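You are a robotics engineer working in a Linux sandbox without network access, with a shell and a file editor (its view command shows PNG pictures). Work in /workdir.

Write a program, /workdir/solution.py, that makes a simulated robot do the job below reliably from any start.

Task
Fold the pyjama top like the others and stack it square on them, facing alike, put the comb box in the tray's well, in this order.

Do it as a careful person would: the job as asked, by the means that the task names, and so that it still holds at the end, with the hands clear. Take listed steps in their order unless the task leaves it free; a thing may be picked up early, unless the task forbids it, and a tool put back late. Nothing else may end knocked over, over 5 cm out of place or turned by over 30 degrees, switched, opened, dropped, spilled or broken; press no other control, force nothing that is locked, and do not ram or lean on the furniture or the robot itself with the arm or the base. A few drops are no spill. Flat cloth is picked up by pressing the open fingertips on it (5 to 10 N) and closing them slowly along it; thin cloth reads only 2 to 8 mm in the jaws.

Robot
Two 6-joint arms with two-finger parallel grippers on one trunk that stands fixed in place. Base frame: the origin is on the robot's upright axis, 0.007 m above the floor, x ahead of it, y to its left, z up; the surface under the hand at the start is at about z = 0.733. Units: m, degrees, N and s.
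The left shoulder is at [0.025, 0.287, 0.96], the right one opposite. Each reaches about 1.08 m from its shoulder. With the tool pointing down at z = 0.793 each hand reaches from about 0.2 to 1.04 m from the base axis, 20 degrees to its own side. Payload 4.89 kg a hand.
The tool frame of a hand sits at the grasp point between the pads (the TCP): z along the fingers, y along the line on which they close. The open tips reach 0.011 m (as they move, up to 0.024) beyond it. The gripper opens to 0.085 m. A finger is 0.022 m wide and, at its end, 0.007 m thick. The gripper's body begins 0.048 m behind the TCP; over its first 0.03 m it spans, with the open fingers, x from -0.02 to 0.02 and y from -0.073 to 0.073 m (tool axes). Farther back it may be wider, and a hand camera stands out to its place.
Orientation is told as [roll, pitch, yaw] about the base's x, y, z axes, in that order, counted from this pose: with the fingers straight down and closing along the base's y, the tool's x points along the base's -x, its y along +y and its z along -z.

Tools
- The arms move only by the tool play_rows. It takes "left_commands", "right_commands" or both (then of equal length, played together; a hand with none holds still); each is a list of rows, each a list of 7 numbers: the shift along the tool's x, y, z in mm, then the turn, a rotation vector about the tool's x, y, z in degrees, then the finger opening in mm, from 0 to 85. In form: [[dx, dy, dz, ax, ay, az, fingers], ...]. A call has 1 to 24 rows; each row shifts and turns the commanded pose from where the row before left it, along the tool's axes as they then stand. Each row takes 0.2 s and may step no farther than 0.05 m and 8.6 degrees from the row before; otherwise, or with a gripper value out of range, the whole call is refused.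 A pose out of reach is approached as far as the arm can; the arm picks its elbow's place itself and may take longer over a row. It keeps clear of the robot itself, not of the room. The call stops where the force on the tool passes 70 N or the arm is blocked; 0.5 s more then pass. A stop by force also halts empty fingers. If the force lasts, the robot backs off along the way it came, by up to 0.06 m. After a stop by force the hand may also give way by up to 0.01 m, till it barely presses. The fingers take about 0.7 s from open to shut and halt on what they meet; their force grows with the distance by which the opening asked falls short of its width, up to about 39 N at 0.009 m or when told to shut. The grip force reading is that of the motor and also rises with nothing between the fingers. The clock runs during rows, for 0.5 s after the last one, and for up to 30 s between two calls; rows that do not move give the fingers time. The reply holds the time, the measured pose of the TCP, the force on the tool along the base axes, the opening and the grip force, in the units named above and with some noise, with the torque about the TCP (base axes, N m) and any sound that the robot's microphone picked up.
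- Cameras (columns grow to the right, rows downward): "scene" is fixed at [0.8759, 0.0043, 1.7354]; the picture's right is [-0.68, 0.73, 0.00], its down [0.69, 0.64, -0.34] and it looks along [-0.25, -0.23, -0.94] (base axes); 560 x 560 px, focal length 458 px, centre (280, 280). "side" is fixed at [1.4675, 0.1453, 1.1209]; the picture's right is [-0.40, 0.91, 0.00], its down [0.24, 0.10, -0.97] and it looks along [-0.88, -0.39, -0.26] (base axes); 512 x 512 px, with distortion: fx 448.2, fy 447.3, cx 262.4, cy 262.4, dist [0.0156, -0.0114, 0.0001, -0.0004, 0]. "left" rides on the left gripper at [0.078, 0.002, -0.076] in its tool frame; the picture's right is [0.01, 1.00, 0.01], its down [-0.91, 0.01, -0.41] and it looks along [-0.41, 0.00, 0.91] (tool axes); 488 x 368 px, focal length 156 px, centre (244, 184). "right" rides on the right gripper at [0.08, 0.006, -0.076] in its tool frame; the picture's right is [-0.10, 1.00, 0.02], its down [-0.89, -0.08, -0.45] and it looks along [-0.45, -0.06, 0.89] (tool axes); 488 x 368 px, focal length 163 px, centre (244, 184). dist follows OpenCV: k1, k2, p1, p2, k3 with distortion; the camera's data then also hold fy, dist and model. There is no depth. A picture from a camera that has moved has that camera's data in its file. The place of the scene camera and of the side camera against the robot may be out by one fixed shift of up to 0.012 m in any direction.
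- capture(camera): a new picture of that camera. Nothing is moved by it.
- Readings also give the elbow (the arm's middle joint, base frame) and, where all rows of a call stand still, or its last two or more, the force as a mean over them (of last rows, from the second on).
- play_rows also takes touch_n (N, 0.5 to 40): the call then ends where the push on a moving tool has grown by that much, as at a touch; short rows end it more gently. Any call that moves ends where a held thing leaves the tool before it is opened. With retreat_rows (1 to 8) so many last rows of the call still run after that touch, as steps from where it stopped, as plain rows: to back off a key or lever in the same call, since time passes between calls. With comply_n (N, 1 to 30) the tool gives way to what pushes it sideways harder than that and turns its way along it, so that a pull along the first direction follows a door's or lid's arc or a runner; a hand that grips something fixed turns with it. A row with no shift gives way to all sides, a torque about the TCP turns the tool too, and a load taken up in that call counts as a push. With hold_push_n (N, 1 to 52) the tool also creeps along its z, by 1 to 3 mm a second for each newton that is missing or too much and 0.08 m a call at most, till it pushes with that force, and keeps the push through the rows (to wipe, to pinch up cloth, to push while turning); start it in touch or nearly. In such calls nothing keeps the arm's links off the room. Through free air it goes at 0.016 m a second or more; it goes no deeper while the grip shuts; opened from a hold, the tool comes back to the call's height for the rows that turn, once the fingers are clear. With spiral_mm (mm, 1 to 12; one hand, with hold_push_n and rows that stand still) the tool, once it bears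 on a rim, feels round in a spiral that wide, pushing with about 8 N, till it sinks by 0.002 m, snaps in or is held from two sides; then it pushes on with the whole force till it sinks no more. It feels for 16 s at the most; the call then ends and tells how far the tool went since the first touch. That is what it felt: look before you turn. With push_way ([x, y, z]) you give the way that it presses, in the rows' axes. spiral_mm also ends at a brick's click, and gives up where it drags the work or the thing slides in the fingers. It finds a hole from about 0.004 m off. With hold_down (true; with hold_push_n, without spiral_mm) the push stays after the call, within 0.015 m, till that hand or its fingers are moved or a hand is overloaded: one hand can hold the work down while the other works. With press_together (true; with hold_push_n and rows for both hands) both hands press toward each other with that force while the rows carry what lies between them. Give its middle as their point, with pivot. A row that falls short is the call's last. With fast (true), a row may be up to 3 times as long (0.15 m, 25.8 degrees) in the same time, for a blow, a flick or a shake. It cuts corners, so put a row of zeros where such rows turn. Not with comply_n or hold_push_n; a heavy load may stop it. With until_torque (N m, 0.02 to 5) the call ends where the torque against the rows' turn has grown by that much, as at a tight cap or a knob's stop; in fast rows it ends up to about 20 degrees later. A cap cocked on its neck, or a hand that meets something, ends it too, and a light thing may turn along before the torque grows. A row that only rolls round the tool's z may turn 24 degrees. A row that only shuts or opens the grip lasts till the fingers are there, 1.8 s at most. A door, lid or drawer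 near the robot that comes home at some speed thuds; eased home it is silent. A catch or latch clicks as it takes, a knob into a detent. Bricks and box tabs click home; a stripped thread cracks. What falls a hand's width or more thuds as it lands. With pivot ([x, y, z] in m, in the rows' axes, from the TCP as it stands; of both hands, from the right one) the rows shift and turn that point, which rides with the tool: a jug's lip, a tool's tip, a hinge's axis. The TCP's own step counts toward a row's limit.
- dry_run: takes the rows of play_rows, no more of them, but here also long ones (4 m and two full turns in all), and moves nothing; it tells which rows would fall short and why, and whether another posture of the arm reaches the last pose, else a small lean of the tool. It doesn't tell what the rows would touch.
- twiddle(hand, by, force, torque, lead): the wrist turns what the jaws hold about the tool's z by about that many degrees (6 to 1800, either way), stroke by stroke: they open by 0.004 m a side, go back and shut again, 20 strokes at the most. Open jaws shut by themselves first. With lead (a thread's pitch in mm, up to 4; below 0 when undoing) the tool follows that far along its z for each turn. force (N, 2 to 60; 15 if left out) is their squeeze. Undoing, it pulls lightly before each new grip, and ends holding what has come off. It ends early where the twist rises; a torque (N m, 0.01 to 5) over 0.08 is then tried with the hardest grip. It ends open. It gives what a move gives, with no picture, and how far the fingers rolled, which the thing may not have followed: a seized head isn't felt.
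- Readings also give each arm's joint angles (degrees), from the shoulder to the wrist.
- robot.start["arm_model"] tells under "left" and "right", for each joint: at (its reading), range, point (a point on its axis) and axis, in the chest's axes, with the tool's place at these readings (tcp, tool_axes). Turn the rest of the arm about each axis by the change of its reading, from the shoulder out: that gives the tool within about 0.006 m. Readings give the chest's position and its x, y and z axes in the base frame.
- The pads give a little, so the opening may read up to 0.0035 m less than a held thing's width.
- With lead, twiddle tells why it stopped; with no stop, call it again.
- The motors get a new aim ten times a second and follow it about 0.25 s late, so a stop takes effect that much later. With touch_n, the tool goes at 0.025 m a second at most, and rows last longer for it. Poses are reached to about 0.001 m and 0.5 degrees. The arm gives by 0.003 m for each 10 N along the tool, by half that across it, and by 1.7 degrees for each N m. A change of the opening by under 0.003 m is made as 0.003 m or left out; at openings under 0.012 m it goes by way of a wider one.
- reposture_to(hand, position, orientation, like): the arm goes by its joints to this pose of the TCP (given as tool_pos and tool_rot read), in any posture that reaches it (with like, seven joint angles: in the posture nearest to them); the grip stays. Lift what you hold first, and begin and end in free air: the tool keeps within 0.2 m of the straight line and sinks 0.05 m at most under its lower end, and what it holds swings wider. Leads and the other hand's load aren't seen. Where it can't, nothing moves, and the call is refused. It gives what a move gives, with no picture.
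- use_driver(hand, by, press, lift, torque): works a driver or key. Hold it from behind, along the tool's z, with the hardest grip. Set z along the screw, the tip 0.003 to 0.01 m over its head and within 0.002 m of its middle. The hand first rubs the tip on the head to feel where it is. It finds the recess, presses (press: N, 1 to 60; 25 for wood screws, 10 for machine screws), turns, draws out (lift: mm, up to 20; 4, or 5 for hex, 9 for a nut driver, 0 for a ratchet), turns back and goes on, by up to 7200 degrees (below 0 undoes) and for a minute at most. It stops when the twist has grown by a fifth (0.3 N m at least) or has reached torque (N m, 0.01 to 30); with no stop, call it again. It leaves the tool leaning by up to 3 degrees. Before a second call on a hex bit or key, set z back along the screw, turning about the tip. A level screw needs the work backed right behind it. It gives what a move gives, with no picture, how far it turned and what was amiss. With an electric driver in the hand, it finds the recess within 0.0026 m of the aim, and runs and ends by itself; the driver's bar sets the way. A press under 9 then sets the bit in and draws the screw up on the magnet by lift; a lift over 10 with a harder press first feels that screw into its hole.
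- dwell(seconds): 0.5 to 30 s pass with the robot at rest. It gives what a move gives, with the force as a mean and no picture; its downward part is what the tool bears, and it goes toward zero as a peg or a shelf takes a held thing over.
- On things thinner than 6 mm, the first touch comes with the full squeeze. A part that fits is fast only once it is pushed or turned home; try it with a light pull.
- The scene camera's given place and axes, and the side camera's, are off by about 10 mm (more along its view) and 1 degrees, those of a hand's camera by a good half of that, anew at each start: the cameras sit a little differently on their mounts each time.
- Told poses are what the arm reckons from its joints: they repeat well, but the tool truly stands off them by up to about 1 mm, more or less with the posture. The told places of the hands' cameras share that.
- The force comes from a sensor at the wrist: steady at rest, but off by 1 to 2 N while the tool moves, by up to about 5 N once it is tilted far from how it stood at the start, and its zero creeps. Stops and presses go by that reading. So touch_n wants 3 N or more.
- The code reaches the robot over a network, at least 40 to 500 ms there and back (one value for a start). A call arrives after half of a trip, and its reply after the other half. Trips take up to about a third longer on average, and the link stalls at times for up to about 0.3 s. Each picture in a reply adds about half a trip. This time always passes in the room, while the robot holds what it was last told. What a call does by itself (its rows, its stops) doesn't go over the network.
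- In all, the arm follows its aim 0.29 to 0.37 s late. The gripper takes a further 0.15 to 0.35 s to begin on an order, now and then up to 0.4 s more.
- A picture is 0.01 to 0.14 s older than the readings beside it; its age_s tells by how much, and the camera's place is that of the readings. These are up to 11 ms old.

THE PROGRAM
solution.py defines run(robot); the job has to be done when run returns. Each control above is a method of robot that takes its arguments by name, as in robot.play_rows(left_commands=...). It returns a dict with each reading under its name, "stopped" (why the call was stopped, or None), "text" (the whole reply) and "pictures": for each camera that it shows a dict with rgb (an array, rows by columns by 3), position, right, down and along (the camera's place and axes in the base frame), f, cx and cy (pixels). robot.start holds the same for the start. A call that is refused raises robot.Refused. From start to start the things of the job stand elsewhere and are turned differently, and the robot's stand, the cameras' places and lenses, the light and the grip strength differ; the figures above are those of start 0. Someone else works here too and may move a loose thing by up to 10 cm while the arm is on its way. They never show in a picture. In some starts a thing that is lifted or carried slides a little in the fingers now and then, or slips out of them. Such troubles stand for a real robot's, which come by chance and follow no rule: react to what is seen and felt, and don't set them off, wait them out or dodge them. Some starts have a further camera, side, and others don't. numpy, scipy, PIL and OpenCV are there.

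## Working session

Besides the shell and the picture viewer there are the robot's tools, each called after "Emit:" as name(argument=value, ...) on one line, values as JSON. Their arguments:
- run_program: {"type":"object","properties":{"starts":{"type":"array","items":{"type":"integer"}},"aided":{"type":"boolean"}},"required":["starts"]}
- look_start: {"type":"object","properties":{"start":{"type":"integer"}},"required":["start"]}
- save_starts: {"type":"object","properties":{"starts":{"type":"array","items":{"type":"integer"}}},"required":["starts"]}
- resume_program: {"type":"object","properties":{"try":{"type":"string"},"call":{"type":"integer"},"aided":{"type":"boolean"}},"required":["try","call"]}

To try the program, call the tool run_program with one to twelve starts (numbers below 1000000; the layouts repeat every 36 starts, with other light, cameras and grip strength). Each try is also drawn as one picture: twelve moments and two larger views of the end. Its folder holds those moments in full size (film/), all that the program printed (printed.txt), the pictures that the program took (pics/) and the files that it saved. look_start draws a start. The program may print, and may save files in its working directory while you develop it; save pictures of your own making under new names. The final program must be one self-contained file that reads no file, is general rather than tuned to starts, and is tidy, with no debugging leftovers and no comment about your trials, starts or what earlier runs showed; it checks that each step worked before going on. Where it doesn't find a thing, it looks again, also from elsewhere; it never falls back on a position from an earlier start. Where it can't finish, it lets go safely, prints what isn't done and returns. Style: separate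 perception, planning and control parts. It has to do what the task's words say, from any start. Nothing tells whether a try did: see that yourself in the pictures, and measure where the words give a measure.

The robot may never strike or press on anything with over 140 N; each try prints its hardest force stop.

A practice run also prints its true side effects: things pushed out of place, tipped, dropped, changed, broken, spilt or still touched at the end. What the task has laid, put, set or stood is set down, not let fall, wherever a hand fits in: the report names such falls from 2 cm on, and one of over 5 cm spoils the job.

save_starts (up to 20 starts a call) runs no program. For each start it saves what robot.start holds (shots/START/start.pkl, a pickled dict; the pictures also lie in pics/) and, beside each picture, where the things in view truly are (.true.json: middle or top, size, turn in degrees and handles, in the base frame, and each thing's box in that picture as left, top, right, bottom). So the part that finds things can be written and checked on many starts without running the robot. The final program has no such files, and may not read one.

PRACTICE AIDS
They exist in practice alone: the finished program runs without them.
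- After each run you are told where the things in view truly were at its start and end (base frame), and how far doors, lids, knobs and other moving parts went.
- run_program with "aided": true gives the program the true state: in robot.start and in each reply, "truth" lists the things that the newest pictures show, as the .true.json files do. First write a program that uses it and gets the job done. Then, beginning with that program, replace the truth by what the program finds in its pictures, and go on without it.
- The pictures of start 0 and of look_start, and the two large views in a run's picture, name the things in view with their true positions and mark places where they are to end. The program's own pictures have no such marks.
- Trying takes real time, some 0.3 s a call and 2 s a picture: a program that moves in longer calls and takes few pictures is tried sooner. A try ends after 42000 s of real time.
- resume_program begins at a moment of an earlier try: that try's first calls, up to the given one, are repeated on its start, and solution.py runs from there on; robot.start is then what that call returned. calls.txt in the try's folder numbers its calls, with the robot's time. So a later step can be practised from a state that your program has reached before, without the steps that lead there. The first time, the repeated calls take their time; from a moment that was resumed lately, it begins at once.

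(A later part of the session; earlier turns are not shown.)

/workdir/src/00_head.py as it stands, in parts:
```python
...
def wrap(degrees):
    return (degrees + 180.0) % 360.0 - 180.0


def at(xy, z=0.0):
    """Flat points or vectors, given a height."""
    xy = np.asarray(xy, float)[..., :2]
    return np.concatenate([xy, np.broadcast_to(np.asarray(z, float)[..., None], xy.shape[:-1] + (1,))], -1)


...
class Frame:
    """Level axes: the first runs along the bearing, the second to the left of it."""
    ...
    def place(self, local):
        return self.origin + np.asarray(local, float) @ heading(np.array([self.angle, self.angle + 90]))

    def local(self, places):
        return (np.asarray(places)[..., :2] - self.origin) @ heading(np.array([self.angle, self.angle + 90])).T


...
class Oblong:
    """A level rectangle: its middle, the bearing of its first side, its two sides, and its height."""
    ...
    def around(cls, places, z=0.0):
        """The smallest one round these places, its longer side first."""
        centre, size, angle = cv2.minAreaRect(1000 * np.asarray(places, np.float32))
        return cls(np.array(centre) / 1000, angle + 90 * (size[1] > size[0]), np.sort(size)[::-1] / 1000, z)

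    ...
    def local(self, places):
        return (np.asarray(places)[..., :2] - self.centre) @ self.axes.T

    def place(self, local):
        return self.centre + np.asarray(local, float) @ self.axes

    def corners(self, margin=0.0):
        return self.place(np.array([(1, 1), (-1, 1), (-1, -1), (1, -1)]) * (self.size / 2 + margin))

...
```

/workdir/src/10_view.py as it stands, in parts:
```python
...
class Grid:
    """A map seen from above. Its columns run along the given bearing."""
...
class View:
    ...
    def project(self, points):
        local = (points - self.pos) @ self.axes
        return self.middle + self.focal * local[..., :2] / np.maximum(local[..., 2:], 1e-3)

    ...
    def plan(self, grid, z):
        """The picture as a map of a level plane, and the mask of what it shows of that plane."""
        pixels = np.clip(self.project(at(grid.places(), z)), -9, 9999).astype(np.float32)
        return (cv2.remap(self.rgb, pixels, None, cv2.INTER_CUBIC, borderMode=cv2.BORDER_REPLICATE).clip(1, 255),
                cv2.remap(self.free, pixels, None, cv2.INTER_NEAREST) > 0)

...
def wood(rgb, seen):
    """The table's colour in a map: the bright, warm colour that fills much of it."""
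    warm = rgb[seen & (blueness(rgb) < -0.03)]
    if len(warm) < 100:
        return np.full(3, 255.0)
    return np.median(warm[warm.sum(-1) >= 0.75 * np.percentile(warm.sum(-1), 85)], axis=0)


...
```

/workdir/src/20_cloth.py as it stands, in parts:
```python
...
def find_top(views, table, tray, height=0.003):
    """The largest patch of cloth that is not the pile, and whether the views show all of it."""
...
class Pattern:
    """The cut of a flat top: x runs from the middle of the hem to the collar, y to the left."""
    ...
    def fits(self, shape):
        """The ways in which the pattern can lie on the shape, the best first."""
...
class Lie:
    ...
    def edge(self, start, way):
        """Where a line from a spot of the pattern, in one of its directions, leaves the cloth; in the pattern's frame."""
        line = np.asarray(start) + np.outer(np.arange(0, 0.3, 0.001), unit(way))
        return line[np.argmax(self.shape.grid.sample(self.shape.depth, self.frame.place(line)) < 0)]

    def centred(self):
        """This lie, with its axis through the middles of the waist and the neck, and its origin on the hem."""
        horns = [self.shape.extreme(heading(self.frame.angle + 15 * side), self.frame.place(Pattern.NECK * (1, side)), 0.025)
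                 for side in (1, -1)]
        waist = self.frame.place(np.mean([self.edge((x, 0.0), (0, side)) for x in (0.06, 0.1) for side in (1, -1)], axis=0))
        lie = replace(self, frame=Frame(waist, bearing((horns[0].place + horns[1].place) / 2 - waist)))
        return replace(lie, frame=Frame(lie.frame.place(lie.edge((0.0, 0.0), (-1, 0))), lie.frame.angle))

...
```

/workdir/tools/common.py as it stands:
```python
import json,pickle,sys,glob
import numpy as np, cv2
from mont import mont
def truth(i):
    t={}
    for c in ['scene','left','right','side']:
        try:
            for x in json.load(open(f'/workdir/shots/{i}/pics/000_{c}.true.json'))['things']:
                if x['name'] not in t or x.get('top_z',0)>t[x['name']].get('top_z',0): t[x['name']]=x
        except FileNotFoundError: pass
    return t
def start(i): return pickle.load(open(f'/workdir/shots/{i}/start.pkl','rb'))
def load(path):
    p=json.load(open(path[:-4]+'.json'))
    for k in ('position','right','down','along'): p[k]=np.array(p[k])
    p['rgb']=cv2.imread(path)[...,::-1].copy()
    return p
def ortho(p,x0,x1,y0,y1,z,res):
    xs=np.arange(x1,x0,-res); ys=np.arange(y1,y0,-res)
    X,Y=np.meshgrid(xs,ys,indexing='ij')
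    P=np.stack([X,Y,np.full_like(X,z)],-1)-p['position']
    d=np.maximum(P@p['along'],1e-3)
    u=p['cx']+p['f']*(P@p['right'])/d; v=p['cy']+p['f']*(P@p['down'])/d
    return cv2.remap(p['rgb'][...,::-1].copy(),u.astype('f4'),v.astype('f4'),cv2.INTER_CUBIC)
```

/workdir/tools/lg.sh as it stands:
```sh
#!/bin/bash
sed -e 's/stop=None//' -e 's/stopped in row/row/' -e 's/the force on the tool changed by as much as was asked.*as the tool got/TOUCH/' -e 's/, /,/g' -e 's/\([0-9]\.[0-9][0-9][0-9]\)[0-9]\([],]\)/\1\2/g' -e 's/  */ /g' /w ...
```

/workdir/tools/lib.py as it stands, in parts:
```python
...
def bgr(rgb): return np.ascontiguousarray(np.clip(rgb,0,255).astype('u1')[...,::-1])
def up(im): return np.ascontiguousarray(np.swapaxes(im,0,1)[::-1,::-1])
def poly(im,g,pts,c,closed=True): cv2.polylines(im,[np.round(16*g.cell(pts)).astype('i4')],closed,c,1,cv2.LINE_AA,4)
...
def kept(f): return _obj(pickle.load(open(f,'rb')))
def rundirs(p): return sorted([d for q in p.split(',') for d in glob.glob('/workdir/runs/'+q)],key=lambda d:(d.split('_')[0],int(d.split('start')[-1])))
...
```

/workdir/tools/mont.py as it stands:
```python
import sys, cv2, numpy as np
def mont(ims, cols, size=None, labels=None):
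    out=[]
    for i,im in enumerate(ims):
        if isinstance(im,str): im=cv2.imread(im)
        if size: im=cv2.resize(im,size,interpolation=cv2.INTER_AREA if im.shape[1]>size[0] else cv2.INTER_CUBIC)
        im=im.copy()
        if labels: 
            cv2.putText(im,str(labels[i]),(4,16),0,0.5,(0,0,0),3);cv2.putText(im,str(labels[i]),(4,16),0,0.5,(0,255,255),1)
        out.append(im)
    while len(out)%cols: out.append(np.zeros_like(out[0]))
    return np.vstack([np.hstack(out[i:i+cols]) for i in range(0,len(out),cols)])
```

View /workdir/view/a.png

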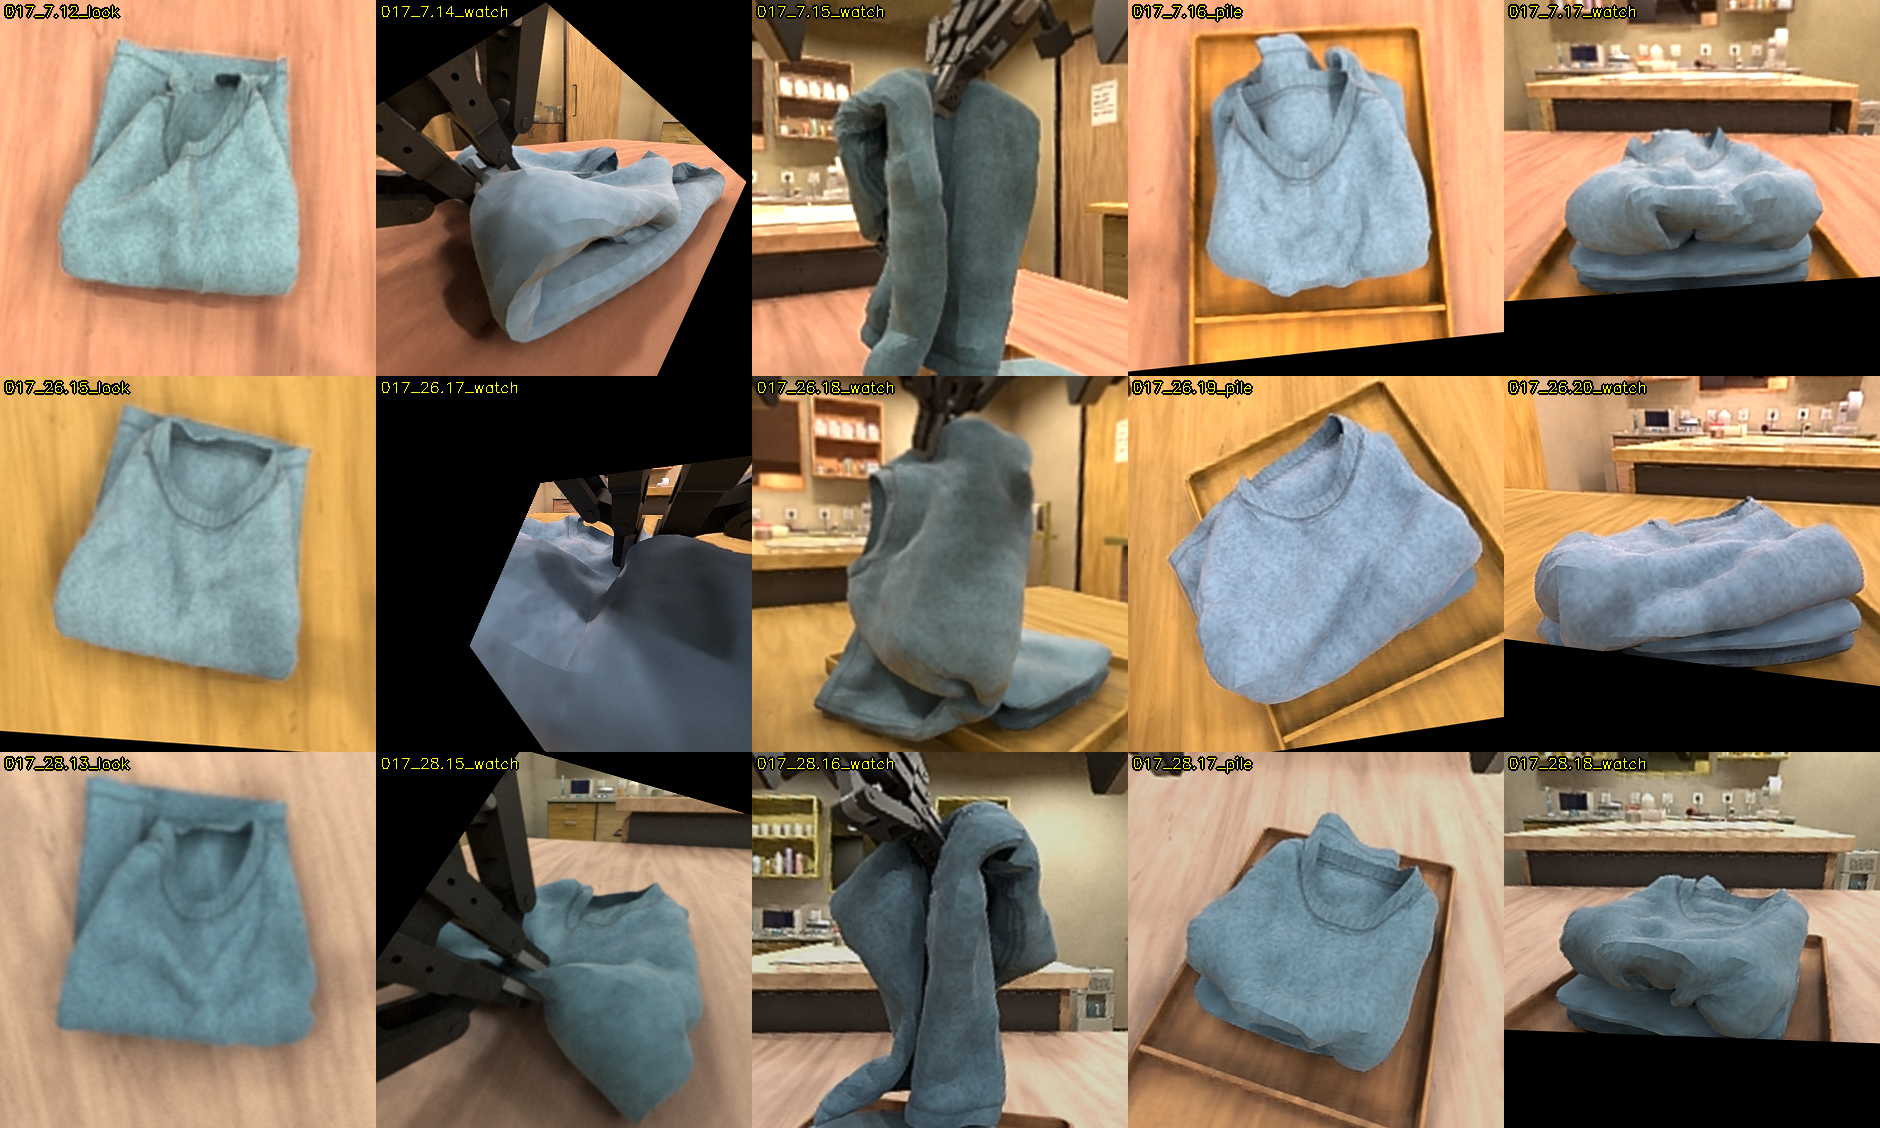

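```bash
cd /workdir/tools && for s in 0 2 5 6 7 9 17 21 22 26 28; do echo "== $s"; grep -h " lay \|TROUBLE\| area " ../runs/017_start$s/log.txt | sed -e 's/Hold(frame=Frame(origin=array(//; s/z=[^,]*, height=[^,]*, twists={[^}]*})//; s/Frame(origin=array(\[[^]]*\]), angle=//; s/\([0-9]\.[0-9][0-9][0-9]\)[0-9]*/\1/g; s/  */ /g; s/face up //; s/score //; s/angle=//; s/width=//; s/[)]//g' | cut -d' ' -f3- | paste - - ; done; cat > st3.py <<'E'
from lib import *
PAT=Pattern(); ims=[]; lab=[]
for st,k0 in((6,7),(26,9),(17,7)):
    d=f'/workdir/runs/017_start{st}'; S=kept(d+'/k01_survey.pkl'); tab,tray=S['table'],S['tray']; fr=None
    for n in (k0,k0+2,k0+3,k0+4,k0+5):
        k=kept(glob.glob(d+f'/k{n:02d}_*')[0]); v=k['views'][-1]; s,_=find_top(k['views'],tab,tray); fr=fr or PAT.fits(s)[0].centred().frame
        g=Grid(fr.place((.19,0)),.46,.46/376,fr.angle); im=bgr(v.plan(g,tab.z+.005)[0]*190/v.wood[1]); poly(im,g,fr.place([(0,.075),(.38,.075),(.38,-.075),(0,-.075)]),(0,255,255))
        ims.append(cv2.resize(up(im),(376,376))); lab.append(f'{st}.{n}')
cv2.imwrite('../view/a.png',mont(ims,5,None,lab))
E
python st3.py
```

```text
== 0
area 0.028 0.206 None 73.515	lay rope [0.804, 0.394], -100, 0.0, run 0.48 top 0.49 0.0
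area 0.044 0.270 None -77.231	lay tips [0.943, 0.167], -10, 0.465, run 0.31 top 0.32 0.0
area 0.07 0.500 None 128.518	lay sleeves [0.968, 0.177], 0, 0.400, run 0.3 top 0.31 0.0
area 0.101 0.829 None 10.407	lay hem [1.036, 0.123], -10, 0.272, run 0.392 top 0.402 0.0
area 0.106 0.917 True 165.766	lay shoulders [0.967, 0.165], -10, 0.259, run 0.348 top 0.358 0.0
area 0.110 0.894 False -7.576	
== 2
area 0.028 0.203 None -2.670	lay rope [0.882, 0.408], -110, 0.0, run 0.48 top 0.49 0.0
area 0.054 0.352 None -86.422	lay tips [1.009, 0.227], -15, 0.463, run 0.31 top 0.32 0.0
area 0.077 0.642 True 132.703	lay shoulders [1.014, 0.19 ], -20, 0.249, run 0.348 top 0.358 0.0
area 0.111 0.946 True -14.307	lay hem [1.044, 0.148], -20, 0.260, run 0.392 top 0.402 0.0
area 0.112 0.994 False 158.905	
== 5
area 0.027 0.241 None -132.153	lay rope [0.76 , 0.263], -90, 0.0, run 0.48 top 0.49 0.0
area 0.048 0.274 None -175.216	lay tips [ 0.957, -0.004], -10, 0.463, run 0.31 top 0.32 0.0
area 0.075 0.612 False -149.159	lay shoulders [0.722, 0.099], -5, 0.267, run 0.348 top 0.358 0.0
area 0.111 0.998 False 174.095	
== 6
area 0.028 0.258 None 76.610	TROUBLE the left hand caught no cloth
area 0.029 0.282 None 75.965	lay rope [0.809, 0.444], -100, 0.0, run 0.48 top 0.49 0.0
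area 0.054 0.370 None 120.988	lay tips [0.953, 0.228], -15, 0.437, run 0.31 top 0.32 0.0
area 0.089 0.814 None -13.819	lay hem [1.013, 0.204], -15, 0.276, run 0.392 top 0.402 0.0
area 0.116 1.219 False 166.252	
== 7
area 0.027 0.197 None 67.353	lay rope [0.8 , 0.375], -100, 0.0, run 0.48 top 0.49 0.0
area 0.047 0.261 None 174.109	lay tips [0.935, 0.153], -10, 0.452, run 0.31 top 0.32 0.0
area 0.090 0.755 None -7.780	lay hem [1.03 , 0.125], -5, 0.293, run 0.392 top 0.402 0.0
area 0.112 1.154 False 173.471	
== 9
area 0.027 0.231 None -26.406	lay rope [0.791, 0.405], -100, 0.0, run 0.48 top 0.49 0.0
area 0.041 0.234 None -8.153	lay tips [0.937, 0.17 ], -10, 0.464, run 0.31 top 0.32 0.0
area 0.088 0.808 None -17.936	lay hem [1.009, 0.167], -5, 0.275, run 0.392 top 0.402 0.0
area 0.110 1.030 True 175.329	lay shoulders [0.95 , 0.182], -5, 0.262, run 0.348 top 0.358 0.0
area 0.113 0.962 False -4.840	
== 17
area 0.028 0.194 None -96.272	lay rope [0.818, 0.411], -100, 0.0, run 0.48 top 0.49 0.0
area 0.057 0.327 None 24.067	lay tips [0.957, 0.194], -15, 0.454, run 0.31 top 0.32 0.0
area 0.075 0.531 None 126.783	lay sleeves [0.964, 0.255], 0, 0.453, run 0.3 top 0.31 0.0
area 0.088 0.822 None -1.802	lay hem [1.02 , 0.151], -10, 0.253, run 0.392 top 0.402 0.0
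area 0.106 0.944 False 170.935	
== 21
area 0.033 0.194 None -24.931	lay rope [0.803, 0.451], -100, 0.0, run 0.48 top 0.49 0.0
area 0.056 0.542 None 173.377	lay sleeves [0.975, 0.264], 0, 0.444, run 0.3 top 0.31 0.0
area 0.09 0.841 None 2.603	lay hem [1.019, 0.178], -15, 0.274, run 0.392 top 0.402 0.0
area 0.115 1.340 True 165.260	lay shoulders [0.973, 0.216], -5, 0.256, run 0.348 top 0.358 0.0
area 0.115 1.118 False -1.928	
== 22
area 0.027 0.197 None 106.098	lay rope [0.84 , 0.329], -100, 0.0, run 0.48 top 0.49 0.0
area 0.060 0.541 None 174.328	lay sleeves [1.036, 0.134], 0, 0.443, run 0.3 top 0.31 0.0
area 0.091 0.886 None -2.832	lay hem [1.053, 0.094], -10, 0.292, run 0.392 top 0.402 0.0
area 0.110 1.141 True 168.798	lay shoulders [1.018, 0.101], -10, 0.268, run 0.348 top 0.358 0.0
area 0.108 1.040 None -6.941	lay hem [1.053, 0.094], -10, 0.281, run 0.392 top 0.402 0.0
area 0.116 1.310 True 165.608	lay shoulders [1.018, 0.101], -10, 0.254, run 0.348 top 0.358 0.0
area 0.115 1.148 False -8.524	
== 26
area 0.027 0.220 None -63.823	lay rope [0.785, 0.46 ], -100, 0.0, run 0.48 top 0.49 0.0
area 0.049 0.375 None 174.182	lay sleeves [0.916, 0.339], 0, 0.428, run 0.3 top 0.31 0.0
area 0.057 0.387 None 92.273	lay side [0.968, 0.295], -20, 0.337, run 0.423 top 0.433 0.0
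area 0.080 0.430 None -116.686	lay sleeves [0.916, 0.339], 0, 0.367, run 0.3 top 0.31 0.0
area 0.091 0.592 False 136.198	lay shoulders [0.677, 0.319], -15, 0.240, run 0.348 top 0.358 0.0
area 0.116 1.200 False 166.855	
== 28
area 0.024 0.194 None -74.860	lay rope [0.781, 0.556], -110, 0.0, run 0.48 top 0.49 0.0
area 0.057 0.293 None -69.534	lay tips [0.853, 0.376], -10, 0.450, run 0.31 top 0.32 0.0
area 0.074 0.567 False -152.753	lay shoulders [0.62 , 0.365], -10, 0.236, run 0.333 top 0.358 0.0
area 0.114 0.979 False 175.588	
```

View /workdir/view/a.png

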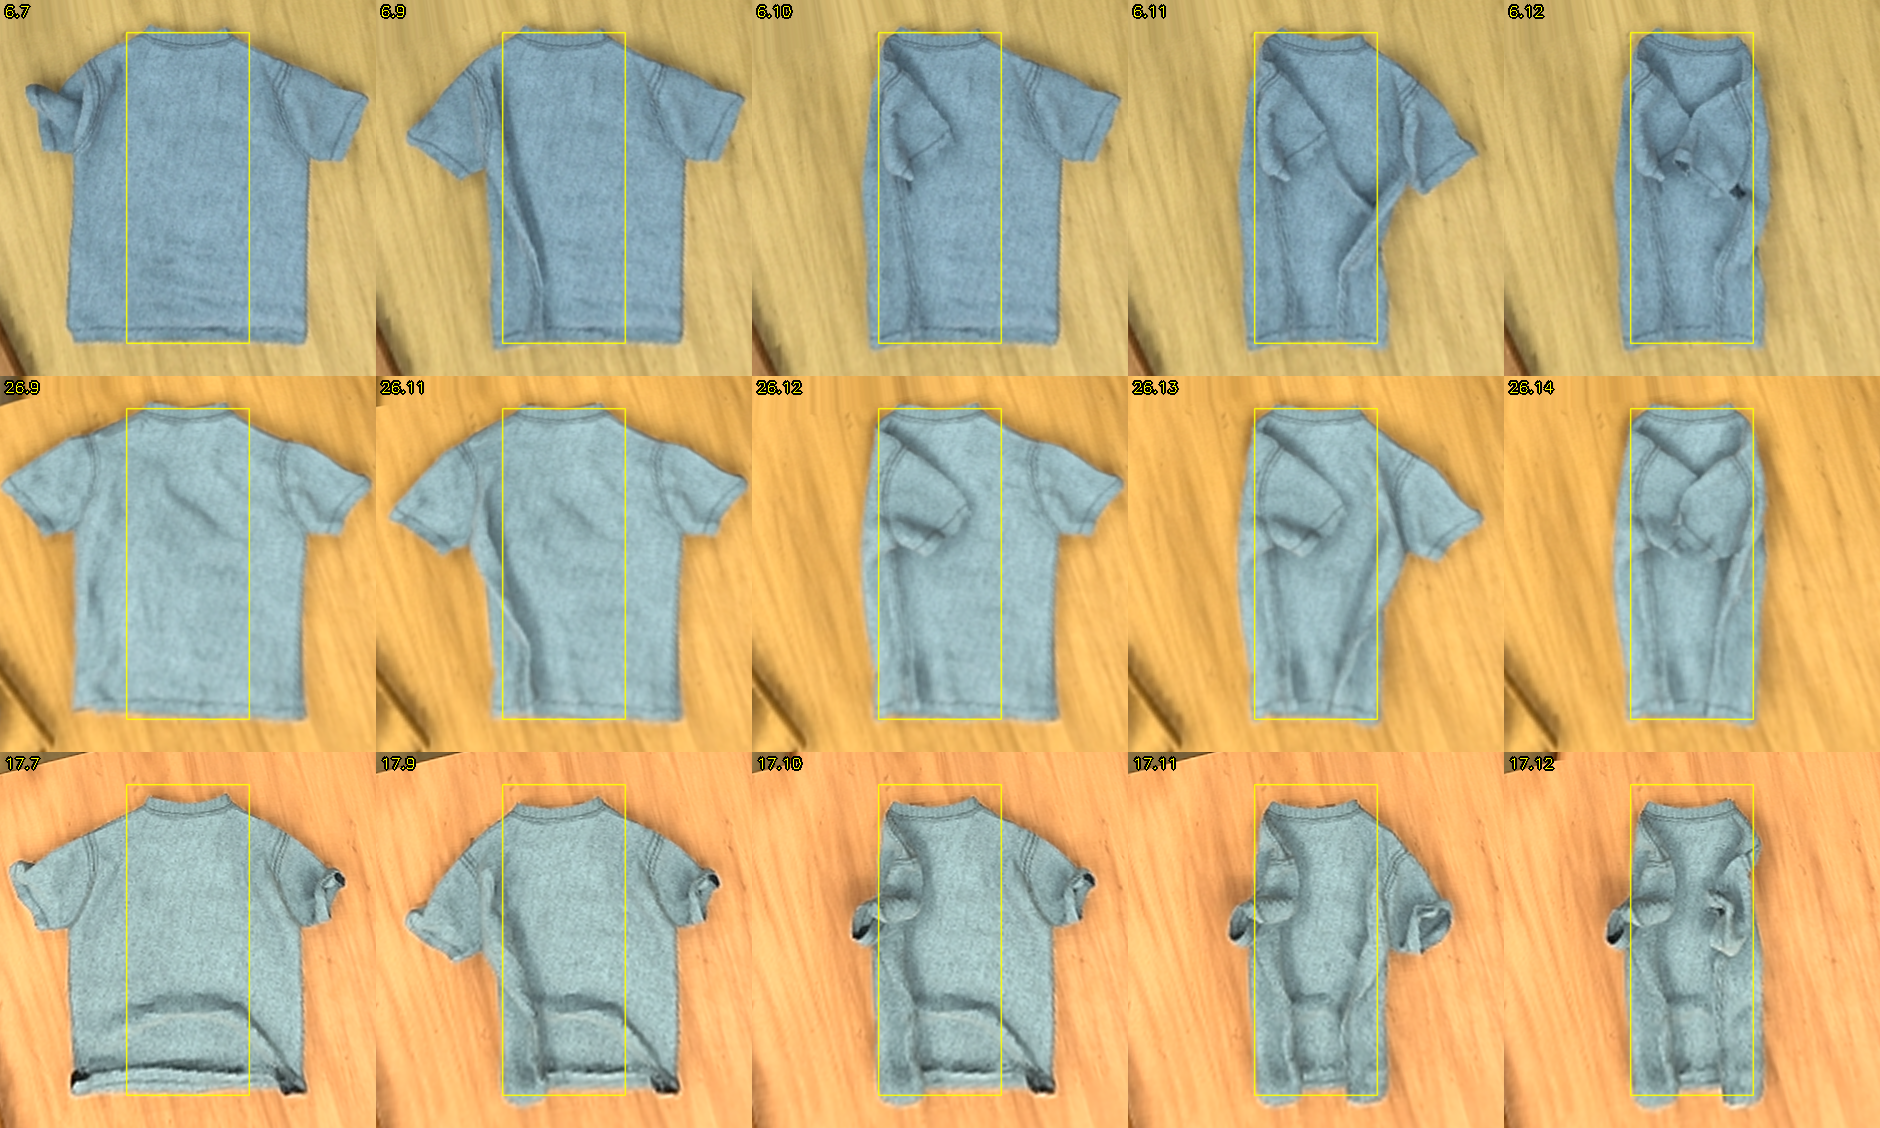

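```bash
cd /workdir/tools
./lg.sh 017_start11 | cut -c1-200 | tail -22; cat > st4.py <<'E'
from lib import *
ims=[];lab=[]
for d in rundirs('017*'):
    S=kept(d+'/k01_survey.pkl'); tab=S['table']; st=int(d.split('start')[1]); w=truth(st)["tray's well"]; F=Frame(np.array(w['top'][:2]),w['yaw']+90); o=f"{st} survey {1000*F.local(S['tray'].well.centre).round(4)}"
    for f in sorted(glob.glob(d+'/k*_tray.pkl')):
        k=kept(f); t=k['tray']; v=k['views'][0]; P=[x for x in k['truth'] if 'folded' in x['name']]
        o+=f" | {1000*F.local(t.well.centre).round(4)} {wrap(t.well.angle-F.angle):.1f} c{t.clarity:.3f}"
        if P and 'k02' in f: q=F.local(np.array(max(P,key=lambda x:x['top_z'])['corners'])); o+=f" pile {1000*(F.local(t.pile.centre)-q.mean(0)).round(3)} {t.pile.size} true {Oblong.around(q).size}"
        if st in(6,11,21,22) :
            im=bgr(v.rgb)
            for ob in(t.rim,t.well,t.pile): cv2.polylines(im,[np.round(16*v.project(at(ob.corners(),ob.z))).astype('i4')],True,(0,255,255),1,cv2.LINE_AA,4)
            ims.append(im); lab.append(str(st))
    print(o)
cv2.imwrite('../view/a.png',mont(ims,4,None,lab))
E
python st4.py
```

```text
 25 #17 t=20.2 l:[0.581,0.5,1.023][0.0,-9.9,23.4] F[0.0,-0.1,0.0] w0.0852 g0.1 r:[0.855,-0.428,1.165][-0.2,-5.1,-10.2] F[0.6,-0.5,-0.6] w0.0852 g0.1
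 26 {'clarity': [0.041]}
 26 {'collar': array([0.064,0.001])}
 26 keep 3 tray open [0.21]
 27 #19 t=22.3 l:[0.580,0.5,1.023][0.0,-9.9,23.5] F[0.1,0.2,-0.4] w0.0852 g0.2 r:[0.878,-0.424,1.004][0.0,5.3,-9.6] F[0.4,0.4,-0.7] w0.0852 g0.1
 29 {'clarity': [0.043]}
 29 {'collar': array([0.002,0.066])}
 29 keep 4 tray open [0.21]
 29 Traceback (most recent call last):
 File "solution.py",line 1649,in run
 pile=job.look_at_tray().pile; LOG(pile)
 ~~~~~~~~~~~~~~~~^^
 File "solution.py",line 1527,in look_at_tray
 raise Trouble("the tray is not to be seen")
<run_path>.Trouble: the tray is not to be seen

 30 #21 t=24.9 l:[0.578,0.499,1.024][0.0,-9.9,23.5] F[0.2,0.2,-0.3] w0.0852 g0.1 r:[0.896,-0.437,1.011][-0.1,-5.1,-10.6] F[0.2,-0.5,0.1] w0.0852 g0.1
 31 {'clarity': [0.029]}
 31 {'collar': array([0.002,0.066])}
 31 keep 5 tray open [0.21]
 33 #23 t=27.9 l:[0.580,0.499,1.024][-0.2,-10.3,24.0] F[-0.1,-0.2,0.4] w0.0852 g0.1 r:[0.773,-0.679,0.908][0.3,10.0,-30.0] F[0.2,0.5,-0.3] w0.0852 g0.1
 34 keep 6 box open [0.21]
0 survey [-0.3 -0. ] | [0.1 1. ] 0.5 c0.060 pile [1. 9.] [0.182 0.167] true [0.198 0.143] | [0.2 0.8] 0.5 c0.060 | [0.3 0.4] 0.8 c0.058
2 survey [1.1 0.3] | [0.9 0.4] -0.2 c0.058 pile [2. 4.] [0.183 0.17 ] true [0.199 0.143] | [0.7 0.5] -0.2 c0.058 | [1.2 0.6] 0.0 c0.058
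5 survey [-0. -0.] | [-0.2 -0.6] -0.5 c0.060 pile [2. 8.] [0.183 0.167] true [0.199 0.143] | [0.1 0. ] -0.5 c0.060 | [0. 6.] -0.5 c0.046
6 survey [ 0.1 -1.5] | [ 6.7 -2.5] -0.2 c0.047 pile [1. 7.] [0.184 0.168] true [0.199 0.143] | [ 6.3 -1.8] -0.5 c0.047 | [ 7.2 -1.6] -0.5 c0.039
7 survey [-0.3 -1.4] | [ 6.4 -1.1] -0.2 c0.048 pile [8. 1.] [0.181 0.168] true [0.174 0.167] | [ 7. -2.] -0.2 c0.047 | [ 6.9 -1. ] -0.5 c0.045
9 survey [-0.   0.2] | [-0.1 -0.1] 0.2 c0.057 pile [7. 1.] [0.183 0.167] true [0.174 0.166] | [-0.4 -0.4] 0.2 c0.058 | [-0.1 -0.3] 0.2 c0.049
11 survey [-0.5  0.9] | [320.7   1.1] -180.0 c0.043 pile [8. 2.] [0.184 0.169] true [0.173 0.167] | [3.2 0.9] 0.0 c0.041 | [323.    0.5] 179.8 c0.043 | [319.1   1.3] -179.8 c0.029
17 survey [-1.1 -0.2] | [-0.9  0.5] 0.2 c0.060 pile [-1.  8.] [0.185 0.168] true [0.198 0.142] | [-0.8  0.3] 0.2 c0.060 | [-0.4 -0.5] 0.2 c0.048
21 survey [-0.1  0.2] | [ 7.7 -0.1] 0.0 c0.045 pile [7. 3.] [0.182 0.167] true [0.174 0.166] | [ 7. -0.] 0.0 c0.045 | [6.4 0.4] 0.0 c0.043
22 survey [0.4 0.5] | [323.5  -1. ] 179.8 c0.043 pile [7. 3.] [0.183 0.168] true [0.174 0.166] | [322.4  -1.3] 179.8 c0.040 | [318.3  -2. ] 179.8 c0.028 | [ 3.4 -0.5] 0.0 c0.024 | [ 4.7 -1. ] -0.2 c0.020
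26 survey [ 0.6 -0.9] | [ 0.4 -1.5] 0.2 c0.050 pile [6. 1.] [0.184 0.169] true [0.174 0.166] | [ 0.9 -0.9] 0.2 c0.050 | [ 4.7 -0.9] 0.2 c0.041
28 survey [ 0.3 -0.1] | [ 4.4 -0.3] 0.5 c0.047 pile [-1.  7.] [0.184 0.167] true [0.199 0.143] | [ 4.8 -0.1] 0.2 c0.047 | [ 5.1 -0.8] 0.8 c0.039
```

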